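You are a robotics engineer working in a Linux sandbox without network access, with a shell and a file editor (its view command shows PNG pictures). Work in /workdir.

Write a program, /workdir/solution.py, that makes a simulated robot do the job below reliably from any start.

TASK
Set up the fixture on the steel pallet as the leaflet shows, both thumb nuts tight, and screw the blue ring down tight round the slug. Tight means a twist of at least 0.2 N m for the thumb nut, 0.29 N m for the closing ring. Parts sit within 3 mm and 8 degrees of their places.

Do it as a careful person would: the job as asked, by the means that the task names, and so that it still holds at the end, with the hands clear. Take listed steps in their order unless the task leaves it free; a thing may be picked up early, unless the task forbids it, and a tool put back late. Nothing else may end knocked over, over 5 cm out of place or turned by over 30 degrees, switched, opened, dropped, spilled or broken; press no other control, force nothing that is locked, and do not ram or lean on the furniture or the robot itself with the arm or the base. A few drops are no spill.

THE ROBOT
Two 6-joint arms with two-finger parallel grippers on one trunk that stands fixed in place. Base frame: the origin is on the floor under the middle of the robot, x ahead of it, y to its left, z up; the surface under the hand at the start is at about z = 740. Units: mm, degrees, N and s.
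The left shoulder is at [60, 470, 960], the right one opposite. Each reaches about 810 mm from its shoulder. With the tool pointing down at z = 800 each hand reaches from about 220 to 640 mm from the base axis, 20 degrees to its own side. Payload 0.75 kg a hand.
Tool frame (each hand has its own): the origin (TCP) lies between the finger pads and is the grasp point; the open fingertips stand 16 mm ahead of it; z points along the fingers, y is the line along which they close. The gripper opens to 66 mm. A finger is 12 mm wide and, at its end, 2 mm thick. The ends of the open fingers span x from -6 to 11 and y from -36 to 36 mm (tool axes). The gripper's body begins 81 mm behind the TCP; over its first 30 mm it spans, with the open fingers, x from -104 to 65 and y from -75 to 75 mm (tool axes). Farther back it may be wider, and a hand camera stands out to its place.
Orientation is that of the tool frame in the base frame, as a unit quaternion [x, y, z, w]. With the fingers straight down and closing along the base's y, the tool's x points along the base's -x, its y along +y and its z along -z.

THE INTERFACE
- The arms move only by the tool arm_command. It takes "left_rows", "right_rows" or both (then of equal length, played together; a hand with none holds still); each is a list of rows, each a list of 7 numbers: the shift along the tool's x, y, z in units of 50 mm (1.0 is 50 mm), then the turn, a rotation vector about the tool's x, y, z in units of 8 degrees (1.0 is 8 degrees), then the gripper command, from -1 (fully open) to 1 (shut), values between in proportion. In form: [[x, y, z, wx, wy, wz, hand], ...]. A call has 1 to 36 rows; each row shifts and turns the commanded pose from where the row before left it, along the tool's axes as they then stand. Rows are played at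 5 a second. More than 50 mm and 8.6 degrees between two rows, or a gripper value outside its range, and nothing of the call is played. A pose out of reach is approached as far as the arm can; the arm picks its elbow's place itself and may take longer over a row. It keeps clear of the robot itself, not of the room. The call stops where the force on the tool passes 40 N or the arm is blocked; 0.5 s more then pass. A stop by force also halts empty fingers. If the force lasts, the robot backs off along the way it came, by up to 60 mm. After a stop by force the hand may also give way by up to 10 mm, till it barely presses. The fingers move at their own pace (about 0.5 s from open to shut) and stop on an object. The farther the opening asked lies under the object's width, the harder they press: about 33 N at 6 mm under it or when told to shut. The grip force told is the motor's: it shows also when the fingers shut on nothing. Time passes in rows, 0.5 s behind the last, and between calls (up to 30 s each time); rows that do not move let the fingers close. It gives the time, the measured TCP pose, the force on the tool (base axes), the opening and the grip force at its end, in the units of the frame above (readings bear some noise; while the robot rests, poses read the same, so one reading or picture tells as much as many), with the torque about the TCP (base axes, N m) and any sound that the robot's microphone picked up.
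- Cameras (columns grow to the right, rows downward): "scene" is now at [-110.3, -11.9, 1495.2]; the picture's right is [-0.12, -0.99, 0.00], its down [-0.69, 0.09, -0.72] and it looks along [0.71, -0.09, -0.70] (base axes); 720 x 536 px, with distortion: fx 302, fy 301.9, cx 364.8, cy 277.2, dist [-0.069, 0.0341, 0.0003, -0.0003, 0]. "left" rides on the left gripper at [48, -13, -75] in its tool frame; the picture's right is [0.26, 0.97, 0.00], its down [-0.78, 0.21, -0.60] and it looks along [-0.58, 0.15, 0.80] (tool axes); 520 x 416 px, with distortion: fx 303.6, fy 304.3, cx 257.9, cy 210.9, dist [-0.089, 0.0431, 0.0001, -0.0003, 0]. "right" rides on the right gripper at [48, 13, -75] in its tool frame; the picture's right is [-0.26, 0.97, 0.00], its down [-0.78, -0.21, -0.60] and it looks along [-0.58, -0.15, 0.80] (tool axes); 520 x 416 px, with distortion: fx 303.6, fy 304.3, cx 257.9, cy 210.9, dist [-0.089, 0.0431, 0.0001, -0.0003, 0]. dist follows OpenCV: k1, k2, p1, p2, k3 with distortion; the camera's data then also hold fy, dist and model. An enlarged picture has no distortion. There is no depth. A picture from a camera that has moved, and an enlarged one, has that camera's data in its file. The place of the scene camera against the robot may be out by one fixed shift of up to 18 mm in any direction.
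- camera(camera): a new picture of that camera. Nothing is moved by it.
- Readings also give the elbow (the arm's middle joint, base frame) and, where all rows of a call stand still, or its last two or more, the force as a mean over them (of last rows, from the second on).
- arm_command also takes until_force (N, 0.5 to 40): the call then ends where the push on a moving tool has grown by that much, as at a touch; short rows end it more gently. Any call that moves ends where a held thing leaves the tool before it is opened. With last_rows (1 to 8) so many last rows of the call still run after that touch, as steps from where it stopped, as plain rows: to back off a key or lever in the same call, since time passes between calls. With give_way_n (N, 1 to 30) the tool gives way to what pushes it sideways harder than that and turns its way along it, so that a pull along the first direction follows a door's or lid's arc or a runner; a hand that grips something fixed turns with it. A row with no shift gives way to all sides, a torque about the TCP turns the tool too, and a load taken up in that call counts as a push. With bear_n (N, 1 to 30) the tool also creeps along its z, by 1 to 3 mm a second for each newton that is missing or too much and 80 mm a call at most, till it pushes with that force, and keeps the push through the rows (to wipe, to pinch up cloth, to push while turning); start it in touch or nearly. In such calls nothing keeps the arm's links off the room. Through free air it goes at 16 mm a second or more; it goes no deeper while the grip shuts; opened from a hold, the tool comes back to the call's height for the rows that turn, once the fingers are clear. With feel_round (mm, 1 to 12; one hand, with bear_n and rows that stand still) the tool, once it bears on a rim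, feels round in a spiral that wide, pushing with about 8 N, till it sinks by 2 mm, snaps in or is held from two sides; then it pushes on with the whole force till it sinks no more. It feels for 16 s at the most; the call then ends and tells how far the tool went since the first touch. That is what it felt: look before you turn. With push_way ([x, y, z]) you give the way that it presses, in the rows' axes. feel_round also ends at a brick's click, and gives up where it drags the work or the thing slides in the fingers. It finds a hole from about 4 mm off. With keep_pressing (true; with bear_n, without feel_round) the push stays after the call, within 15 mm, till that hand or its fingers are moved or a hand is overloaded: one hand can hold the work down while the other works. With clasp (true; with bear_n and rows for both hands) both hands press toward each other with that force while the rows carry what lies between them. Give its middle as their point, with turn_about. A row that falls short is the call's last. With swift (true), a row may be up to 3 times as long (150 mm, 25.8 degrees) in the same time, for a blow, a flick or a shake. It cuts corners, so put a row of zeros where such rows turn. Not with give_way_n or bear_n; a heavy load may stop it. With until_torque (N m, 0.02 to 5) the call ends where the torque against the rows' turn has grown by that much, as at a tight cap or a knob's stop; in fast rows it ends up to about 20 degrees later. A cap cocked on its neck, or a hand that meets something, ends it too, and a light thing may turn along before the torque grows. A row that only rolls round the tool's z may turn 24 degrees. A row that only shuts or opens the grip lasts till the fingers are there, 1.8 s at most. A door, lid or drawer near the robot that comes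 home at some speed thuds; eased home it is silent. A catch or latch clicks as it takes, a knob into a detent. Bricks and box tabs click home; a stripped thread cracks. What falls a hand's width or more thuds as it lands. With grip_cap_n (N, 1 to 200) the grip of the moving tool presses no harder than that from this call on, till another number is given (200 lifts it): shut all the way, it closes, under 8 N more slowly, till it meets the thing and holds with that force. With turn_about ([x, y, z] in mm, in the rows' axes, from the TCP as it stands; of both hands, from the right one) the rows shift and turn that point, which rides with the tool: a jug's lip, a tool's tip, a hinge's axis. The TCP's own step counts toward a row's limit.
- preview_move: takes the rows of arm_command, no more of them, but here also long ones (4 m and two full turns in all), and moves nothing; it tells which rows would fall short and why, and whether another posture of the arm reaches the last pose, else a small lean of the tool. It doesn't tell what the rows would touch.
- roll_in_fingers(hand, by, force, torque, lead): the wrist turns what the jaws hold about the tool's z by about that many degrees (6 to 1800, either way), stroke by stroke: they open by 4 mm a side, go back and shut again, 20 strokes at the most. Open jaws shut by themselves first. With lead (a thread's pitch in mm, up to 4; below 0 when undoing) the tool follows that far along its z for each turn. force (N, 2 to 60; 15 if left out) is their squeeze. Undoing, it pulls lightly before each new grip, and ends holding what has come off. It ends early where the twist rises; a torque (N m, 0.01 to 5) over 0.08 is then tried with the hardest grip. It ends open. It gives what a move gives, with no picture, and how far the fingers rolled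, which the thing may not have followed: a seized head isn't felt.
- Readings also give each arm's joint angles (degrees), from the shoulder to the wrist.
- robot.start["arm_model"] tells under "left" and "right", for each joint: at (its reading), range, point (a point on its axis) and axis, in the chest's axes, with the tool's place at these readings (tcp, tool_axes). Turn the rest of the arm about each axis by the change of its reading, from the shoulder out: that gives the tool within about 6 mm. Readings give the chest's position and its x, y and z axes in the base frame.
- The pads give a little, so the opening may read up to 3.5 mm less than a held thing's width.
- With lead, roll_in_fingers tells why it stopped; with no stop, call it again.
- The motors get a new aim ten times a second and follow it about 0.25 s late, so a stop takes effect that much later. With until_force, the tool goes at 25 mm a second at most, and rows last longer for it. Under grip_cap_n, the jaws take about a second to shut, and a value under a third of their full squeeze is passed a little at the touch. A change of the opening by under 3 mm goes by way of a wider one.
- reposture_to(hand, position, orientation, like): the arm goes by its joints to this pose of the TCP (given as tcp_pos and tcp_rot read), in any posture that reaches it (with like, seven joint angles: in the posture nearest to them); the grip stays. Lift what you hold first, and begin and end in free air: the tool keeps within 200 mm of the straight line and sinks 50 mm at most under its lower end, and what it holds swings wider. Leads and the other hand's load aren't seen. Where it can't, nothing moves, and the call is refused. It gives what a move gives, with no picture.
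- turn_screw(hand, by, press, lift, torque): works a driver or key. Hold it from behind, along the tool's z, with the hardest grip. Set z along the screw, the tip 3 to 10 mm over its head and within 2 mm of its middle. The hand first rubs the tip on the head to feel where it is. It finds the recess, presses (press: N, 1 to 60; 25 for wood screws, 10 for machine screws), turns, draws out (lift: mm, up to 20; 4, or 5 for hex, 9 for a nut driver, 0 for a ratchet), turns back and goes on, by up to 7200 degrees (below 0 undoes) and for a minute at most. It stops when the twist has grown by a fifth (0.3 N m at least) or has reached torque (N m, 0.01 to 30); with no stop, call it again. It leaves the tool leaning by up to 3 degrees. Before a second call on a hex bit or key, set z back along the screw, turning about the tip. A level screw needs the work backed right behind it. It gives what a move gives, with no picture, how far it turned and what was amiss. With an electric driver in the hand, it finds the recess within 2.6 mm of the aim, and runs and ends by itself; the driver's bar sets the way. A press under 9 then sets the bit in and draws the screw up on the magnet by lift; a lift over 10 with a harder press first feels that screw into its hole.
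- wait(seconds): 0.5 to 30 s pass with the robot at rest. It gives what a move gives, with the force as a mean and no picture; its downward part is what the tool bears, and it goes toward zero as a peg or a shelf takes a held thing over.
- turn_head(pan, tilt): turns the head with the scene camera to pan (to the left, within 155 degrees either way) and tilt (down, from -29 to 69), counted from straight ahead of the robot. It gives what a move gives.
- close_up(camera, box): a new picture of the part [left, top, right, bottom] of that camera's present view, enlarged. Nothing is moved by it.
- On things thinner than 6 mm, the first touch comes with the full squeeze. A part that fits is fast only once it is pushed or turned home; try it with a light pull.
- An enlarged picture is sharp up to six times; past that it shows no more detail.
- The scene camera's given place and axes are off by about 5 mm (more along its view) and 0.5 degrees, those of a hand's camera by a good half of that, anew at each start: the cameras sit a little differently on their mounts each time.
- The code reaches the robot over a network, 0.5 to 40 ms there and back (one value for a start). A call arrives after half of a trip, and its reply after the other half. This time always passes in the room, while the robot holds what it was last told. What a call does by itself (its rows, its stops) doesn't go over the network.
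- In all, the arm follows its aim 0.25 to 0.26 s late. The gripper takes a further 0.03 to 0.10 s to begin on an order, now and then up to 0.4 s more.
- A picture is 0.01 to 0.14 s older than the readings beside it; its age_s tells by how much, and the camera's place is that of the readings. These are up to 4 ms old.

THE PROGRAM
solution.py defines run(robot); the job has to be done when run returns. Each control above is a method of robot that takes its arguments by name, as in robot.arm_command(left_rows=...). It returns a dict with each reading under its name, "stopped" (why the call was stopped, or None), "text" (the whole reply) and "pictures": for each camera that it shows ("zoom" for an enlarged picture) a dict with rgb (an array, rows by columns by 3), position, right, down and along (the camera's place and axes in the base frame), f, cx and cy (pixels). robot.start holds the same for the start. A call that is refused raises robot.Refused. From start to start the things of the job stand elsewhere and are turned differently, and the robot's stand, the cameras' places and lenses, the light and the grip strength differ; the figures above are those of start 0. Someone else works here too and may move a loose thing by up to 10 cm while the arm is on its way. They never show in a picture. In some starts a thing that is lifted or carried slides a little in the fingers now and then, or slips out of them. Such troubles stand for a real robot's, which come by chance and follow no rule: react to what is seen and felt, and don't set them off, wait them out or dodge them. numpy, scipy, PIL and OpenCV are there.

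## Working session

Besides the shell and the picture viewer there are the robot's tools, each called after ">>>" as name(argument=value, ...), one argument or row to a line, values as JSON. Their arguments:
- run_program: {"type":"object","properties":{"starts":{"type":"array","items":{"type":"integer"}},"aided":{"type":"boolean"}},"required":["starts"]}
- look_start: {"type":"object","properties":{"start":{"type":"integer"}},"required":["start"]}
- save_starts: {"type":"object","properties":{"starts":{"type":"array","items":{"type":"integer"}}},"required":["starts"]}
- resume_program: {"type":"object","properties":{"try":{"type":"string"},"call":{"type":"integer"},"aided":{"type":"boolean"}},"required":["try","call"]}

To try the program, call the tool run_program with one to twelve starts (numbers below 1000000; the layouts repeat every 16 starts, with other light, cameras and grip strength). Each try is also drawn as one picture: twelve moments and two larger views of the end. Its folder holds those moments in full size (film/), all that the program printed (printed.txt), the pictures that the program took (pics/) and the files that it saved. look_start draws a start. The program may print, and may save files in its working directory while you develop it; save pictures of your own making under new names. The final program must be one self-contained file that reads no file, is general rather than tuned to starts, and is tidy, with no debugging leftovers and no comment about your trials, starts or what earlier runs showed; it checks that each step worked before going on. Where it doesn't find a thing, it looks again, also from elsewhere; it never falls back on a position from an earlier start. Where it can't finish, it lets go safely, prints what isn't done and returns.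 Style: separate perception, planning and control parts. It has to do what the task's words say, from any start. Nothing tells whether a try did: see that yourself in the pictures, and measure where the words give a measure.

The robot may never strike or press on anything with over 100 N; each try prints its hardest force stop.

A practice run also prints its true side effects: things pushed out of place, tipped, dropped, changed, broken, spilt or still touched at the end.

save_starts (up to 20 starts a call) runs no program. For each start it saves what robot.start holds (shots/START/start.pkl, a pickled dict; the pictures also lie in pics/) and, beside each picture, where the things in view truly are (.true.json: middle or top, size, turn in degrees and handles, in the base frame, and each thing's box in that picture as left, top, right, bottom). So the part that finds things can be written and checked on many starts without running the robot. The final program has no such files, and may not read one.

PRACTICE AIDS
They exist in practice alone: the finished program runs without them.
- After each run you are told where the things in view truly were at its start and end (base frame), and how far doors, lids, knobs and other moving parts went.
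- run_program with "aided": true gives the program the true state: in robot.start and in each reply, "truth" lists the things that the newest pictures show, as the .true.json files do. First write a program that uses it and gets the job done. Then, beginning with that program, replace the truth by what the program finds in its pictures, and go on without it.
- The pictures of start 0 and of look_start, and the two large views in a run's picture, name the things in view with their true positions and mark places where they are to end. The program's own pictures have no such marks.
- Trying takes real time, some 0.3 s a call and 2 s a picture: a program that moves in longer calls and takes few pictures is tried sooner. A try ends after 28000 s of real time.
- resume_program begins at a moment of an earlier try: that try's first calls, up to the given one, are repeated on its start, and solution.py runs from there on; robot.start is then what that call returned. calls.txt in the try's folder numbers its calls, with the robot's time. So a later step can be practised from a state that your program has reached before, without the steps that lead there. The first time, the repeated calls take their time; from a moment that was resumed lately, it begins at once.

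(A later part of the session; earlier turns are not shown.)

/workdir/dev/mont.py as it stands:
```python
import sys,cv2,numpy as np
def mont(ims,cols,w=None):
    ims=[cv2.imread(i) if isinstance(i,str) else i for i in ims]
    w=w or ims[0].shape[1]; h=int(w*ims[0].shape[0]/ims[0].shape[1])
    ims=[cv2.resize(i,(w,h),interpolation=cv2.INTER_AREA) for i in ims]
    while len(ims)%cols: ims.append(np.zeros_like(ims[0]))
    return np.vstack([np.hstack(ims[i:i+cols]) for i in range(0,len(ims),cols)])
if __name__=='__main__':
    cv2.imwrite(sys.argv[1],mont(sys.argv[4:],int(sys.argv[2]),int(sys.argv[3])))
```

```bash
cd /workdir && cat src/c_vision.py src/d_survey.py
```

```text
# =====================================================================================
# PERCEPTION
# =====================================================================================

class Body:
    """A shape at a pose in the world."""

    def __init__(self, kind, pose, shape=None):
        self.kind, self.pose, self.shape = kind, pose, shape or SHAPES[kind]

    @property
    def middle(self):
        return carry(self.pose, self.shape.middle)

    @property
    def axis(self):
        return self.pose[:3, 2]

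    @property
    def skin(self):
        return carry(self.pose, self.shape.skin)

    def distance(self, points):
        return self.shape.distance(carry(inverse(self.pose), points))

    def at(self, pose):
        return Body(self.kind, pose, self.shape)


class View:
    """An undistorted picture and the pose of its camera."""

    BINS = 12

    def __init__(self, picture):
        self.rgb = np.ascontiguousarray(picture['rgb'])
        self.f, self.centre = picture['f'], np.array([picture['cx'], picture['cy']])
        axes = np.array([picture['right'], picture['down'], picture['along']], float).T
        u, _, vt = np.linalg.svd(axes)
        self.pose = frame(u @ vt, picture['position'])
        self.size = np.array(self.rgb.shape[1::-1])
        self.tone = cv2.GaussianBlur(np.log(self.rgb.astype(np.float32) + 30), (0, 0), 0.8)
        self._maps = {}

    @property
    def eye(self):
        return self.pose[:3, 3]

    def project(self, points):
        local = (points - self.eye) @ self.pose[:3, :3]
        depth = np.maximum(local[..., 2], 1e-3)
        return local[..., :2] / depth[..., None] * self.f + self.centre, depth

    def rays(self, pixels):
        flat = (np.asarray(pixels, float) - self.centre) / self.f
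        return np.concatenate([flat, np.ones(flat.shape[:-1] + (1,))], -1) @ self.pose[:3, :3].T

    def on_level(self, pixels, z):
        rays = self.rays(pixels)
        return self.eye + rays * ((z - self.eye[2]) / rays[..., 2:])

    def contains(self, pixels, margin=3):
        return ((pixels > margin) & (pixels < self.size - 1 - margin)).all(-1)

    def sample(self, image, pixels):
        pixels = np.asarray(pixels, np.float32)
        return cv2.remap(image, pixels, None, cv2.INTER_LINEAR, borderMode=cv2.BORDER_REPLICATE)

    def edge_maps(self, cell):
        """How much like an edge each cell of so many pixels looks, for each direction."""
        if 1 not in self._maps:
            gx, gy = (cv2.Scharr(self.tone, cv2.CV_32F, 1 - k, k, scale=1 / 32) for k in (0, 1))
            xx, xy, yy = (cv2.GaussianBlur((a * b).mean(2), (0, 0), 0.8) for a, b in ((gx, gx), (gx, gy), (gy, gy)))
            sharp = np.sqrt(np.hypot(xx - yy, 2 * xy))
            sharp = (sharp - 0.6 * cv2.GaussianBlur(sharp, (0, 0), 3)).clip(0)
            strength = sharp / (sharp + 0.008)
            way = np.arctan2(2 * xy, xx - yy)
            self._maps[1] = np.stack([strength * np.cos(way - np.float32(2 * np.pi * k / self.BINS)).clip(0) ** 4
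                                      for k in range(self.BINS)])
        if cell not in self._maps:
            kernel = cv2.getStructuringElement(cv2.MORPH_ELLIPSE, (cell // 2 * 2 + 1,) * 2)
            self._maps[cell] = np.stack([cv2.GaussianBlur(cv2.dilate(m, kernel), (0, 0), cell / 3)[::cell, ::cell]
                                         for m in self._maps[1]])
        return self._maps[cell]


class Trace:
    """The edge points of a body that a view should show, with other bodies in the way."""

    def __init__(self, view, body, others=(), margin=3):
        points, tangents, weights = body.shape.outline(carry(inverse(body.pose), view.eye))
        self.view, self.body, self.total = view, body, weights.sum()
        world = carry(body.pose, points)
        pixels, depth = view.project(world)
        keep = np.flatnonzero(view.contains(pixels, margin) & (depth > 15))
        for other in others:
            if other is not body and len(keep):
                keep = keep[~hidden(world[keep], view.eye, other)]
        self.local, self.weights, self.pixels = points[keep], weights[keep], pixels[keep]
        self.scale = view.f / depth[keep]
        along = view.project(world[keep] + 0.1 * tangents[keep] @ body.pose[:3, :3].T)[0] - self.pixels
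        self.normals = unit(along)[:, ::-1] * (1, -1)

    def __len__(self):
        return len(self.weights)

    @property
    def bins(self):
        angles = np.arctan2(self.normals[:, 1], self.normals[:, 0])
        return np.round(angles / np.pi * View.BINS).astype(int) % View.BINS

    def slide(self, reach, cell):
        """Sums of edge likeness for all shifts of up to reach cells across the picture."""
        maps = self.view.edge_maps(cell)
        maps = np.pad(maps, ((0, 0), (reach, reach), (reach, reach)), constant_values=0.15)
        sums = np.zeros((2 * reach + 1,) * 2, np.float32)
        cells = np.round(self.pixels / cell).astype(int).clip(0, np.array(maps.shape[:0:-1]) - 2 * reach - 1)
        for (u, v), k, weight in zip(cells, self.bins, self.weights):
            sums += weight * maps[k, v:v + 2 * reach + 1, u:u + 2 * reach + 1]
        return sums

    def match(self, reach_mm, reach_px):
        """Finds for each point the likeliest sharp edge across it."""
        reach = np.minimum(reach_px + reach_mm * self.scale, 40)
        steps = np.arange(-int(reach.max()) - 4, int(reach.max()) + 5)
        across = self.pixels[:, None] + steps[:, None] * self.normals[:, None]
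        along = self.normals[:, None, ::-1] * (1.2, -1.2)
        tone = sum(self.view.sample(self.view.tone, across + k * along) for k in (-1, 0, 1)) / 3
        slope = np.sqrt(((tone[:, 2:] - tone[:, :-2]) ** 2).mean(2)) / 2
        before, here, after = slope[:, 2:-4], slope[:, 3:-3], slope[:, 4:-2]
        sharp = here - 0.7 * np.minimum(slope[:, :-6], slope[:, 6:])
        strength = (sharp / (sharp.clip(0) + 0.012)).clip(0) * ((here >= before) & (here > after))
        steps = steps[4:-4]
        merit = strength * np.exp(-(steps / reach[:, None]) ** 2) * (np.abs(steps) <= reach[:, None])
        rows, best = np.arange(len(self)), merit.argmax(1)
        a, b, c = before[rows, best], here[rows, best], after[rows, best]
        self.offsets = steps[best] + (0.5 * (c - a) / np.maximum(2 * b - a - c, 1e-9)).clip(-0.5, 0.5)
        self.strength = np.where(merit[rows, best] > 0, strength[rows, best], 0)
        self.found = self.pixels + self.offsets[:, None] * self.normals
        return self

    def support(self):
        """The weight of the points that lie on an edge of the picture."""
        if not len(self):
            return 0.0
        self.match(0.25, 1.2)
        close = np.exp(-(self.offsets / (0.9 + 0.22 * self.scale)) ** 2)
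        return float((self.weights * close * ((self.strength - 0.12) / 0.3).clip(0, 1)).sum())


def hidden(points, eye, body):
    ways = unit(eye - points)
    rel = body.middle - points
    beside = np.linalg.norm(rel - ways * (rel * ways).sum(1, keepdims=True).clip(0), axis=1)
    result = np.zeros(len(points), bool)
    near = np.flatnonzero(beside < body.shape.radius)
    if len(near):
        back = inverse(body.pose)
        starts, eye = carry(back, points[near] + 2.5 * ways[near]), carry(back, eye)
        result[near] = np.any([solid.blocks(starts, eye, 0.3) for solid in body.shape.solids], axis=0)
    return result


class Freedom:
    """Bodies and views that may move together in a fit, and how far that is expected."""

    def __init__(self, members, about, sigma, axes=None):
        self.members, self.about = list(members), np.array(about, float)
        self.twist = np.zeros(6)
        basis = np.kron(np.eye(2), np.eye(3) if axes is None else axes)
        self.information = basis @ np.diag(1 / np.asarray(sigma) ** 2) @ basis.T
        self.covariance = np.linalg.inv(self.information)

    def holds(self, member):
        return any(member is m for m in self.members)

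    def move(self, twist):
        motion = screw(twist, self.about)
        for member in self.members:
            member.pose = motion @ member.pose
        self.about = self.about + twist[:3]
        self.twist += twist


FINE = ((0.7, 2.0), (0.4, 1.5), (0.3, 1.2))
WIDE = ((2.0, 4.0), (1.2, 3.0)) + FINE


def fit(views, bodies, freedoms, others=(), rounds=WIDE):
    """Moves the freedoms until the bodies' edges lie on those of the views."""
    prior = np.zeros((6 * len(freedoms),) * 2)
    for i, freedom in enumerate(freedoms):
        prior[6 * i:6 * i + 6, 6 * i:6 * i + 6] = freedom.information
    normal = prior
    for reach_mm, reach_px in rounds:
        traces = [Trace(view, body, others) for view in views for body in bodies
                  if any(f.holds(view) != f.holds(body) for f in freedoms)]
        traces = [trace.match(reach_mm, reach_px) for trace in traces if len(trace) > 3]
        for width in (0.8, 0.5, 0.35):
            normal, pull = prior.copy(), -prior @ np.concatenate([f.twist for f in freedoms])
            for trace in traces:
                view, points = trace.view, carry(trace.body.pose, trace.local)
                pixels, depth = view.project(points)
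                misses = ((trace.found - pixels) * trace.normals).sum(1)
                slant = (trace.normals * (pixels - view.centre)).sum(1, keepdims=True)
                push = np.hstack([trace.normals * view.f, -slant]) / depth[:, None] @ view.pose[:3, :3].T
                rows = np.hstack([(f.holds(trace.body) - f.holds(view))
                                  * np.hstack([push, np.cross(points - f.about, push)]) for f in freedoms])
                tolerance = width * (reach_px + reach_mm * trace.scale)
                weights = trace.weights * trace.strength / (1 + (misses / tolerance) ** 2) ** 2
                weights = weights / (0.8 + 0.3 * trace.scale) ** 2
                normal += rows.T @ (rows * weights[:, None])
                pull += rows.T @ (weights * misses)
            step = np.linalg.solve(normal, pull)
            for i, freedom in enumerate(freedoms):
                freedom.move(step[6 * i:6 * i + 6])
    covariance = np.linalg.inv(normal)
    for i, freedom in enumerate(freedoms):
        freedom.covariance = covariance[6 * i:6 * i + 6, 6 * i:6 * i + 6]


def agreement(views, body, others=()):
    """The share of a body's visible edges that the views confirm, and the share that is visible."""
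    traces = [Trace(view, body, others) for view in views]
    shown = sum(trace.weights.sum() for trace in traces)
    visible = max(trace.weights.sum() / max(trace.total, 1) for trace in traces)
    return sum(trace.support() for trace in traces) / max(shown, 8), visible


def best_shifts(view, bodies, others, reach_mm, count=1, cell_mm=1.0):
    """The shifts across the view that best lay the bodies' edges on the picture's."""
    traces = [t for t in (Trace(view, body, others) for body in bodies) if len(t)]
    if not traces:
        return []
    scale = np.median(np.concatenate([trace.scale for trace in traces]))
    cell = int(np.clip(round(scale * cell_mm), 2, 8))
    reach = int(reach_mm * scale / cell) + 1
    sums = sum(trace.slide(reach, cell) for trace in traces)
    sums = sums / max(sum(trace.weights.sum() for trace in traces), 20)
    rows, columns = np.nonzero(sums >= cv2.dilate(sums, np.ones((5, 5))))
    middle = np.mean(np.vstack([trace.pixels for trace in traces]), 0)
    result = []
    for i in np.argsort(-sums[rows, columns])[:count]:
        rays = view.rays([middle, middle + cell * np.array([columns[i] - reach, rows[i] - reach])])
        result.append((float(sums[rows[i], columns[i]]), (unit(rays[1]) * norm(rays[0]) - rays[0]) * view.f / scale))
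    return result


def stitch(views, f):
    """One picture from several that were taken from the same place."""
    corners = np.vstack([(np.array([(4, 4), view.size - 5]) - view.centre) / view.f * f for view in views])
    low, high = corners.min(0), corners.max(0)
    grid = np.stack(np.meshgrid(*(np.arange(a, b) for a, b in zip(low, high))), -1)
    total, weights = np.zeros(grid.shape[:2] + (3,), np.float32), np.zeros(grid.shape[:2], np.float32)
    for view in views:
        pixels = grid / f * view.f + view.centre
        weight = np.minimum(pixels, view.size - 1 - pixels).min(-1).clip(0, 12).astype(np.float32)
        colours = view.sample(cv2.GaussianBlur(view.rgb, (0, 0), 0.4 * view.f / f), pixels).astype(np.float32)
        shared = (weight > 0) & (weights > 0)
        if shared.any():
            colours *= np.median((total[shared] / weights[shared, None] + 1) / (colours[shared] + 1))
        total += colours * weight[..., None]
        weights += weight
    right, down, along = views[0].pose[:3, :3].T
    return View(dict(rgb=(total / weights.clip(1e-3)[..., None]).clip(0, 255).astype(np.uint8), f=f,
                     cx=-low[0], cy=-low[1], right=right, down=down, along=along, position=views[0].eye))


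def colour_maps(view, wood):
    """How well each pixel has each colour of the kit, given the colour of the wood in that light."""
    rgb = np.log((cv2.GaussianBlur(view.rgb, (0, 0), 0.8).astype(np.float32) + 4) / (wood + 4).astype(np.float32))
    light, cool, red = rgb.mean(2), rgb[..., 2] - rgb[..., 0], rgb[..., 0] - rgb[..., 1]

    def ramp(values, zero, one):
        return ((values - zero) / (one - zero)).clip(0, 1)

    return dict(blue=ramp(cool, 0.75, 1.1) * ramp(light, -2.4, -1.9),
                gold=ramp(cool, -0.3, -0.55) * ramp(light, -2.2, -1.7),
                black=ramp(light, -0.9, -1.3) * ramp(cool, 1.1, 0.8) * ramp(cool, -0.8, -0.5),
                steel=ramp(cool, 0.08, 0.2) * ramp(cool, 0.95, 0.7) * ramp(light, -1.3, -0.9) * ramp(red, 0.1, 0.04))


COLOUR = dict(pallet='steel', holder='blue', riser='gold', chuck='steel', ring='blue', slug='steel',
              jaw='black', nut='gold', pin='steel')


def face_points(view, body, others):
    """Pixels of the body's skin that should show its own colour; bare metal shows it facing up."""
    skin = body.skin
    if COLOUR[body.kind] == 'steel':
        skin = skin[body.distance(skin + 2.5 * Z) > 2.0]
    skin = skin[::max(1, len(skin) // 120)]
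    skin = skin + 0.12 * (skin.mean(0) - skin) * (body.kind not in ('jaw', 'ring'))
    for other in others:
        if other is not body and len(skin):
            skin = skin[~hidden(skin, view.eye, other)]
    return view.project(skin)[0]


def colour_share(view, colours, body, others):
    pixels = face_points(view, body, others)
    pixels = pixels[view.contains(pixels)]
    return float(view.sample(colours[COLOUR[body.kind]], pixels[None]).mean()) if len(pixels) > 2 else 0.0


def stances(kind, level):
    """Ways that a part may rest, as turns about its middle: the plain ones first, then the odd ones."""
    if kind in ROUND_KINDS:
        rod = kind in ('pin', 'slug')
        tilts = ((0,), (90,), (70,)) if rod else ((0,), (18, 34, 48, 180), (65, 90, 115, 135, 155))
        steps = {0: 1, 180: 1, 90: 18 if rod else 24}
        yaws = lambda tilt: np.linspace(0, 180 if rod and tilt == 90 else 360, steps.get(tilt, 16), endpoint=False)
        return [turn(Z, yaw) @ turn(Y, tilt) for tilt in tilts[level] for yaw in yaws(tilt)]
    if kind == 'jaw':
        tilts = ([turn(X, 0)], [turn(X, 90), turn(X, -90)],
                 [turn(X, 180)] + [turn(X, -90) @ turn(Z, roll) for roll in (-35, 35)])[level]
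        return [turn(Z, yaw) @ tilt for tilt in tilts for yaw in range(0, 360, 15)]
    tilts = ([turn(X, 0)], [turn(axis, sign * angle) for axis, angle in ((Y, 12), (X, 22)) for sign in (-1, 1)],
             [turn(X, 90), turn(X, -90), turn(X, 38), turn(X, -38), turn(X, 160), turn(X, -160)])[level]
    return [turn(Z, yaw) @ tilt for tilt in tilts for yaw in range(0, 180, 5)]


def rest_height(body, grounds):
    """How far a body is above where it would first touch the bench or one of the level grounds."""
    skin = body.skin
    floor = np.full(len(skin), BENCH_Z)
    for ground in grounds:
        local = carry(inverse(ground.pose), skin)
        slab = ground.shape.solids[0]
        top = slab.offsets[slab.normals[:, 2].argmax()]
        local[:, 2] = top - 3
        floor = np.where(slab.distance(local) < -0.8, np.maximum(floor, ground.pose[2, 3] + top), floor)
    return float((skin[:, 2] - floor).min())


def lay_down(body, eye, grounds):
    """Slides a body along the line of sight to where it first comes to rest."""
    way = unit(body.middle - eye)
    way = way / -way[2]
    start = shift(-way * (BOARD_Z + 50 - body.skin[:, 2].min())) @ body.pose
    high, low = 0.0, 50 + BOARD_THICKNESS
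    for _ in range(8):
        middle = (high + low) / 2
        high, low = (middle, low) if rest_height(body.at(shift(way * middle) @ start), grounds) > 0 else (high, middle)
    return body.at(shift(way * high) @ start)


def overlap(body, others):
    """How deep a body lies in any of the others."""
    skin = body.skin
    near = [other for other in others if other is not body
            and norm(other.middle - body.middle) < other.shape.radius + body.shape.radius]
    return max([0.0] + [-min(other.distance(skin).min(), body.distance(other.skin).min()) for other in near])


def stand_square(body, grounds):
    """The body set flat on its ground, if it nearly is so; else None."""
    axes = np.vstack([body.pose[:3, :3].T, -body.pose[:3, :3].T])
    upmost = axes[axes[:, 2].argmax()]
    if body.kind in ROUND_KINDS and abs(body.axis[2]) < 0.7:
        upmost = Z - body.axis * body.axis[2]
    if angle_between(upmost, Z) > (4 if body.kind in ('riser', 'chuck') else 10):
        return None
    square = body.at(swing(upmost, Z, body.middle) @ body.pose)
    levels = [BENCH_Z] + [ground.pose[2, 3] + ground.shape.solids[0].offsets[ground.shape.solids[0].normals[:, 2].argmax()]
                          for ground in grounds]
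    return square, levels


class Finder:
    """Looks for parts in one view of the bench."""

    def __init__(self, view, wood, grounds, region):
        self.view, self.grounds, self.region = view, grounds, region
        self.colours = colour_maps(view, wood)

    def spots(self, kind, known, count):
        """Pixels round which the part's colour gathers and no known thing accounts for it."""
        view, shape = self.view, SHAPES[kind]
        free = np.ones(view.rgb.shape[:2], np.uint8)
        for body in known:
            if COLOUR.get(body.kind, 'steel') == COLOUR[kind] and body.kind != 'board':
                for solid in body.shape.solids:
                    skin = body.shape.skin[solid.distance(body.shape.skin) < 0.5]
                    pixels = view.project(carry(body.pose, skin))[0].clip(-5000, 5000)
                    cv2.fillConvexPoly(free, cv2.convexHull(pixels.round().astype(np.int32)), 0)
        colour = self.colours[COLOUR[kind]] * cv2.erode(free, np.ones((3, 3)))
        scale = view.f / norm(view.on_level(view.size / 2, BOARD_Z) - view.eye)
        size = dict(pin=2.5, slug=7, nut=7, jaw=11, ring=16, holder=16).get(kind, 24) * scale
        mass = cv2.GaussianBlur(colour, (0, 0), size)
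        mass = mass - 0.8 * cv2.GaussianBlur(colour, (0, 0), 2.5 * size) * (shape.radius < 36)
        rows, columns = np.nonzero((mass >= cv2.dilate(mass, np.ones((int(2 * size) + 1,) * 2))) & (mass > 0.06))
        pixels = np.stack([columns, rows], 1)[np.argsort(-mass[rows, columns])]
        return [pixel for pixel in pixels if self.region(view.on_level(pixel, BOARD_Z + 10))][:count]

    def guesses(self, kind, spot, level, known):
        """Rough poses of a part near a pixel, with their scores."""
        view, shape = self.view, SHAPES[kind]
        point = view.on_level(spot, BOARD_Z + 10)
        near = [body for body in known if body.kind in ('board', 'leaflet')
                or norm(body.middle - point) < body.shape.radius + shape.radius + 60]
        result = []
        for stance in stances(kind, level):
            anchor = Z * HEIGHT[kind] if kind in ('pin', 'slug') and level == 0 else shape.middle
            body = Body(kind, shift(point) @ stance @ shift(-anchor))
            way = unit(point - view.eye)
            body.pose = shift(way / way[2] * (BOARD_Z + 2 - body.skin[:, 2].min())) @ body.pose
            for score, move in best_shifts(view, [body], [], 6 + 0.3 * shape.radius, 2, 0.5 + shape.radius / 45):
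                result.append((score, body.at(shift(move) @ body.pose)))
        result.sort(key=lambda entry: -entry[0])
        result = [(score * (0.3 + colour_share(view, self.colours, body, near)), body) for score, body in result[:24]]
        return sorted(result, key=lambda entry: -entry[0])[:2 if level == 0 else 5]

    def refine(self, body, level, known):
        """Fits a rough pose, keeping the part on its ground, and scores it."""
        view = self.view
        tilt = 0.05 if level == 0 else 8
        for rounds in (WIDE[:3], FINE):
            body = lay_down(body, view.eye, self.grounds)
            fit([view], [body], [Freedom([body], body.middle, spread((6, 6, 1.5), (tilt, tilt, 8)))], known, rounds)
        share, visible = agreement([view], body, known)
        colour = colour_share(view, self.colours, body, known)
        sound = overlap(body, known) < 3.5 and abs(rest_height(body, self.grounds)) < 6
        return share * min(1.0, 0.2 + colour / 0.6) * min(1.0, 0.5 + visible) * sound, body

    def find(self, kind, known, sure=0.72):
        """The likeliest pose of a part of this kind that is not among the known things."""
        best = (0.0, None)
        spots = self.spots(kind, known, 14 if kind == 'pin' else 5)
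        for level in range(3):
            guesses = [guess for spot in spots for guess in self.guesses(kind, spot, level, known)]
            for _, body in sorted(guesses, key=lambda entry: -entry[0])[:10]:
                score, body = self.refine(body, level, known)
                if score - 0.03 * level > best[0]:
                    best = (score - 0.03 * level, body)
            if best[0] > sure:
                break
        return best
```

```bash
cd /workdir && cat src/f_kinematics.py dev/lib.py dev/t6.py dev/explib.py dev/dimfit.py
```

```text
# =====================================================================================
# CONTROL
# =====================================================================================

class Chain:
    """Kinematics of one arm: waist, shoulder, elbow, forearm roll, wrist pitch, wrist roll."""

    def __init__(self, model, chest):
        points = np.array(model['point']) + chest
        self.shoulder, elbow, wrist = points[1], points[3], points[5]
        self.lengths = norm(elbow - self.shoulder), norm(wrist - elbow), norm(model['tcp'] + chest - wrist)
        hand = np.sign(model['axis'][0][2])
        crook = angle_between(elbow - self.shoulder, wrist - elbow) - model['at'][3]
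        self.signs = np.array([hand, 1, 1, hand, 1, hand])
        self.zeros = np.array([0, -crook, crook, 0, 0, 0])
        self.limits = np.sort([self.from_reading(end) for end in np.array(model['range']).T], axis=0)

    def from_reading(self, angles):
        return np.delete(angles, 2) * self.signs + self.zeros

    def links(self, q):
        upper, fore, hand = self.lengths
        steps = ((self.shoulder, Z), (0 * Z, Y), (upper * Z, Y), (fore * Z, Z), (0 * Z, Y), (0 * Z, Z))
        poses = [np.eye(4)]
        for (offset, axis), angle in zip(steps, q):
            poses.append(poses[-1] @ shift(offset) @ turn(axis, angle))
        return poses[1:] + [poses[-1] @ shift(hand * Z)]

    def forward(self, q):
        return self.links(q)[-1]

    def jacobian(self, q):
        """The tool's twist for a degree of each joint."""
        links = self.links(q)
        axes = np.array([link[:3, k] for link, k in zip(links, (2, 1, 1, 2, 1, 2))])
        levers = links[-1][:3, 3] - np.array([link[:3, 3] for link in links[:6]])
        return np.radians(np.hstack([np.cross(axes, levers), axes]).T)

    def slack(self, pose):
        """How much farther the wrist could go from the shoulder."""
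        upper, fore, hand = self.lengths
        return upper + fore - norm(pose[:3, 3] - hand * pose[:3, 2] - self.shoulder)

    def solve(self, pose):
        """Joint angles of a pose; one out of reach gets a straight elbow."""
        upper, fore, hand = self.lengths
        wrist = pose[:3, 3] - hand * pose[:3, 2] - self.shoulder
        bend = np.arccos(np.clip((wrist @ wrist - upper ** 2 - fore ** 2) / (2 * upper * fore), -1, 1))
        lift = np.arctan2(norm(wrist[:2]), wrist[2]) - np.arctan2(fore * np.sin(bend), upper + fore * np.cos(bend))
        waist = bearing(wrist)
        rest = (turn(Z, waist) @ turn(Y, np.degrees(lift + bend)))[:3, :3].T @ pose[:3, :3]
        return np.array([waist, np.degrees(lift), np.degrees(bend), bearing(rest[:2, 2]),
                         np.degrees(np.arccos(np.clip(rest[2, 2], -1, 1))), bearing((-rest[2, 0], rest[2, 1]))])
import glob,sys,pickle,json,time
sys.path.insert(0,'/workdir/dev')
for _f in sorted(glob.glob('/workdir/src/[a-z]_*.py')):
    exec(compile(open(_f).read(),_f,'exec'))
from mont import mont
np.set_printoptions(precision=2,suppress=True,linewidth=170)
def undist(p):
    if 'dist' not in p: return p
    K=np.array([[p['f'],0,p['cx']],[0,p['fy'],p['cy']],[0,0,1]]); K2=K.copy(); K2[1,1]=p['f']
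    return dict(p,rgb=cv2.undistort(p['rgb'],K,np.array(p['dist']),None,K2))
def draw(view,bodies,others=None,k=1,img=None,col=None):
    im=cv2.resize(view.rgb[...,::-1],None,fx=k,fy=k,interpolation=cv2.INTER_CUBIC) if img is None else img
    for b in bodies:
        t=Trace(view,b,bodies if others is None else others)
        if not len(t): continue
        t.match(0.3,1.2)
        for p,s,o in zip(t.pixels,t.strength,t.offsets):
            cv2.circle(im,tuple(int(x) for x in ((p+.5)*k-.5)*16),16,col or ((0,255,0) if s>0.25 else (0,0,255)),-1,cv2.LINE_AA,4)
    return im
def loadlog(run): return pickle.load(open(glob.glob(f'/workdir/runs/{run}*/log.pkl')[0],'rb'))
def readpose(r,h): return frame(Rotation.from_quat(r[h+'_tcp_rot']).as_matrix(),r[h+'_tcp_pos'])
def truth(s):
    th={}
    for c in ['scene','left','right']:
        for t in json.load(open(f'/workdir/shots/{s%16}/pics/000_{c}.true.json'))['things']: th[(t['name'],tuple(t['centre']))]=t
    return list(th.values())
def survey_views(s):
    L=pickle.load(open(glob.glob(f'/workdir/runs/00[56]_start{s}/log.pkl')[0],'rb'))
    return [View(r['pictures']['zoom']) for n,k,r in L if n=='close_up']
from lib import *
N={'steel pallet':'pallet','fixture kit board':'board','dowel pin':'pin','riser plate':'riser','chuck body':'chuck','soft jaw':'jaw','slim aluminium slug':'slug','thumb nut':'nut','closing ring':'ring'}
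rows=[];ims=[]
for s in range(16):
    t0=time.time(); V=survey_views(s); v=stitch(V,1250); th=truth(s)
    c=[t for t in th if t['name']=='steel pallet'][0]['centre']
    pal=Body('pallet',shift(c[0],c[1],758)@turn(Z,90)); board=Body('board',shift(c[0]+10,c[1],758)@turn(Z,90)); T0=v.pose.copy()
    v.pose=shift(-best_shifts(v,[pal],[],35,cell_mm=2)[0][1])@v.pose
    hold=Body('holder',shift(c[0]-85,c[1]+205,758)@turn(Z,90))
    fit([v],[pal,board],[Freedom([v],pal.middle,spread(15,.7))],[pal,board],((4,4),)*2+WIDE)
    hold.pose=shift(best_shifts(v,[hold],[],25,cell_mm=1.5)[0][1])@hold.pose; hold=lay_down(hold,v.eye,[board])
    fit([v],[hold],[Freedom([hold],hold.middle,spread((5,5,.01),(.01,.01,3)))])
    g=carry(board.pose,np.stack(np.meshgrid(np.linspace(-250,250,30),np.linspace(-130,130,20),[0]),-1).reshape(-1,3))
    wood=np.median(v.sample(v.rgb,v.project(g)[0][None])[0],0)
    tw=twist_to(T0,v.pose); print(s,tw[:3],np.degrees(tw[3:]),[round(agreement([v],b,[pal,board])[0],2) for b in (pal,board,hold)],hold.middle-pal.middle,wood,round(time.time()-t0,1))
    C=colour_maps(v,wood)
    if s in (0,5,8,13): ims.append((255*np.stack([C['blue']+C['steel']*.6,C['gold']*.8+C['steel']*.6,C['gold']+C['black']+C['steel']*.6],-1).clip(0,1)).astype(np.uint8))
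    pickle.dump((v.pose,wood,pal.pose,board.pose,hold.pose),open(f'/tmp/cal{s}.pkl','wb'))
cv2.imwrite('/workdir/v/a.png',mont(ims,2,800))
import numpy as np, cv2, pickle, time, os
from scipy.spatial.transform import Rotation as Rot
LOG=[]; TXT=open('log.txt','w')
def rz(a): return Rot.from_euler('z',a,degrees=True)
DOWN=Rot.from_quat([0,1,0,0])
SH={'left':np.array([60,470,960.]),'right':np.array([60,-470,960.])}
CAM={'left':(np.array([48,-13,-75.]),np.array([-.58,.15,.8])),'right':(np.array([48,13,-75.]),np.array([-.58,-.15,.8]))}
def tool(yaw,lean=0): return rz(yaw)*Rot.from_euler('y',-lean,degrees=True)*DOWN
def rows_to(p0,R0,p1,R1,g,step=40,n=None):
    n=n or int(max(np.ceil(np.linalg.norm(p1-p0)/step),np.ceil(np.degrees((R0.inv()*R1).magnitude())/7.5),1))
    rv=(R0.inv()*R1).as_rotvec()/n
    rows=[];Rc=R0
    for i in range(n):
        d=Rc.inv().apply((p1-p0)/n)
        rows.append([float(v) for v in list(d/50)+list(np.degrees(rv)/8)+[g]]); Rc=Rc*Rot.from_rotvec(rv)
    return rows
class X:
    def __init__(s,robot):
        s.r=robot; s.last=robot.start; s.g={'left':-1,'right':-1}
        s.cmd={h:s.pose(h) for h in ('left','right')}
        LOG.append(('start',{},{k:v for k,v in robot.start.items() if k!='pictures'}))
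    def pose(s,h): return np.array(s.last[h+'_tcp_pos']),Rot.from_quat(s.last[h+'_tcp_rot'])
    def call(s,name,**kw):
        t=time.time()
        r=getattr(s.r,name)(**kw)
        if 't' in r: s.last=r
        LOG.append((name,kw,dict(r,last={k:v for k,v in s.last.items() if k not in('pictures','truth','text')},real=time.time()-t)))
        return r
    def go(s,h,p,R=None,g=None,step=40,n=None,hold=0,**kw):
        p=np.array(p,float); R=R or s.cmd[h][1]
        if g is not None: s.g[h]=g
        rows=rows_to(*s.cmd[h],p,R,s.g[h],step,n)+[[0]*6+[s.g[h]]]*hold
        for i in range(0,len(rows),36): r=s.call('arm_command',**{h+'_rows':rows[i:i+36]},**kw)
        s.cmd[h]=(p,R); s.show(h); return r
    def show(s,h,tag=''):
        p,R=s.pose(h); r=s.last
        print(file=TXT,*(tag,h,'t',r['t'],'cmd',s.cmd[h][0].round(1),'err',(p-s.cmd[h][0]).round(1),np.degrees((R*s.cmd[h][1].inv()).as_rotvec()).round(1),'F',r[h+'_contact_force'],'w',r[h+'_gripper_width'],'q',r[h+'_joint angles'],r["stopped"] or ""),flush=True)
    def view(s,h,target,d,yaw,lean=0):
        R=tool(yaw,lean); c,a=CAM[h]
        return s.go(h,np.array(target)-R.apply(c+d*a),R)
    def pic(s,c): return s.call('camera',camera=c)
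    def zoom(s,c,u,v,k):
        W,H=(720,536) if c=='scene' else (520,416)
        w,h=W/k/2,H/k/2
        u=min(max(u,w),W-w); v=min(max(v,h),H-h)
        return s.call('close_up',camera=c,box=[int(u-w),int(v-h),int(u+w),int(v+h)])
def save(): pickle.dump(LOG,open('log.pkl','wb'))
from lib import *
from scipy.spatial import cKDTree
from scipy.optimize import least_squares
def dimfit(make,P,names,obs,rounds=3,reach=(0.5,1.5),prior=2.0):
    """obs: list of (view, [(kind,pose)], others, sigma6, about); views are moved."""
    P=dict(P); P0=dict(P)
    for it in range(rounds):
        sh=make(P); data=[]
        for v,items,others,sig,about in obs:
            bodies=[Body(k,T,sh[k]) for k,T in items]
            for b in bodies:
                t=Trace(v,b,list(others)+bodies)
                if len(t)>3:
                    t.match(*reach); data.append((v,b,t))
        def resid(sh):
            out=[];cache={}
            for v,b,t in data:
                pts,tan,w=sh[b.kind].outline(carry(inverse(b.pose),v.eye))
                key=np.hstack([pts,2*np.abs(tan)]) 
                if not hasattr(t,'key'): t.key=key[cKDTree(pts).query(t.local)[1]]
                d,i=cKDTree(key).query(t.key)
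                px=v.project(carry(b.pose,pts[i]))[0]
                r=((t.found-px)*t.normals).sum(1); r[d>0.3]=np.nan; out.append(r)
            return out
        r0=resid(sh); J=[]
        for n in names:
            r1=resid(make(dict(P,**{n:P[n]+0.02}))); J.append([np.nan_to_num((a-b)/0.02) for a,b in zip(r0,r1)])
        nv=len(obs); N=len(names); H=np.zeros((N+6*nv,)*2); g=np.zeros(N+6*nv)
        H[:N,:N]=np.eye(N)/prior**2; g[:N]=[(P0[n]-P[n])/prior**2 for n in names]
        idx={id(o[0]):i for i,o in enumerate(obs)}
        for i,o in enumerate(obs):
            s=slice(N+6*i,N+6*i+6); H[s,s]=np.diag(1/o[3]**2)
            if not hasattr(o[0],'tw'): o[0].tw=np.zeros(6)
            g[s]=-o[0].tw/o[3]**2
        for j,(v,b,t) in enumerate(data):
            i=idx[id(v)]; pts=carry(b.pose,t.local); px,depth=v.project(pts)
            push=np.hstack([t.normals*v.f,-(t.normals*(px-v.centre)).sum(1,keepdims=True)])/depth[:,None]@v.pose[:3,:3].T
            A=np.hstack([np.array([J[k][j] for k in range(N)]).T,-push,-np.cross(pts-obs[i][4],push)])
            r=np.nan_to_num(r0[j]); tol=0.5*(reach[1]+reach[0]*t.scale)
            w=t.weights*t.strength**2/(1+(r/tol)**2)**2/(0.8+0.1*t.scale)**2
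            ii=np.r_[0:N,N+6*i:N+6*i+6]; H[np.ix_(ii,ii)]+=A.T@(A*w[:,None]); g[ii]+=A.T@(w*r)
        x=np.linalg.solve(H,g); sd=np.sqrt(np.diag(np.linalg.inv(H)))
        for k,n in enumerate(names): P[n]+=x[k]
        for i,o in enumerate(obs):
            o[0].pose=screw(x[N+6*i:N+6*i+6],o[4])@o[0].pose; o[0].tw+=x[N+6*i:N+6*i+6]
    print('  '.join(f'{n}={P[n]:.2f}({sd[k]:.2f})' for k,n in enumerate(names)))
    return P
```

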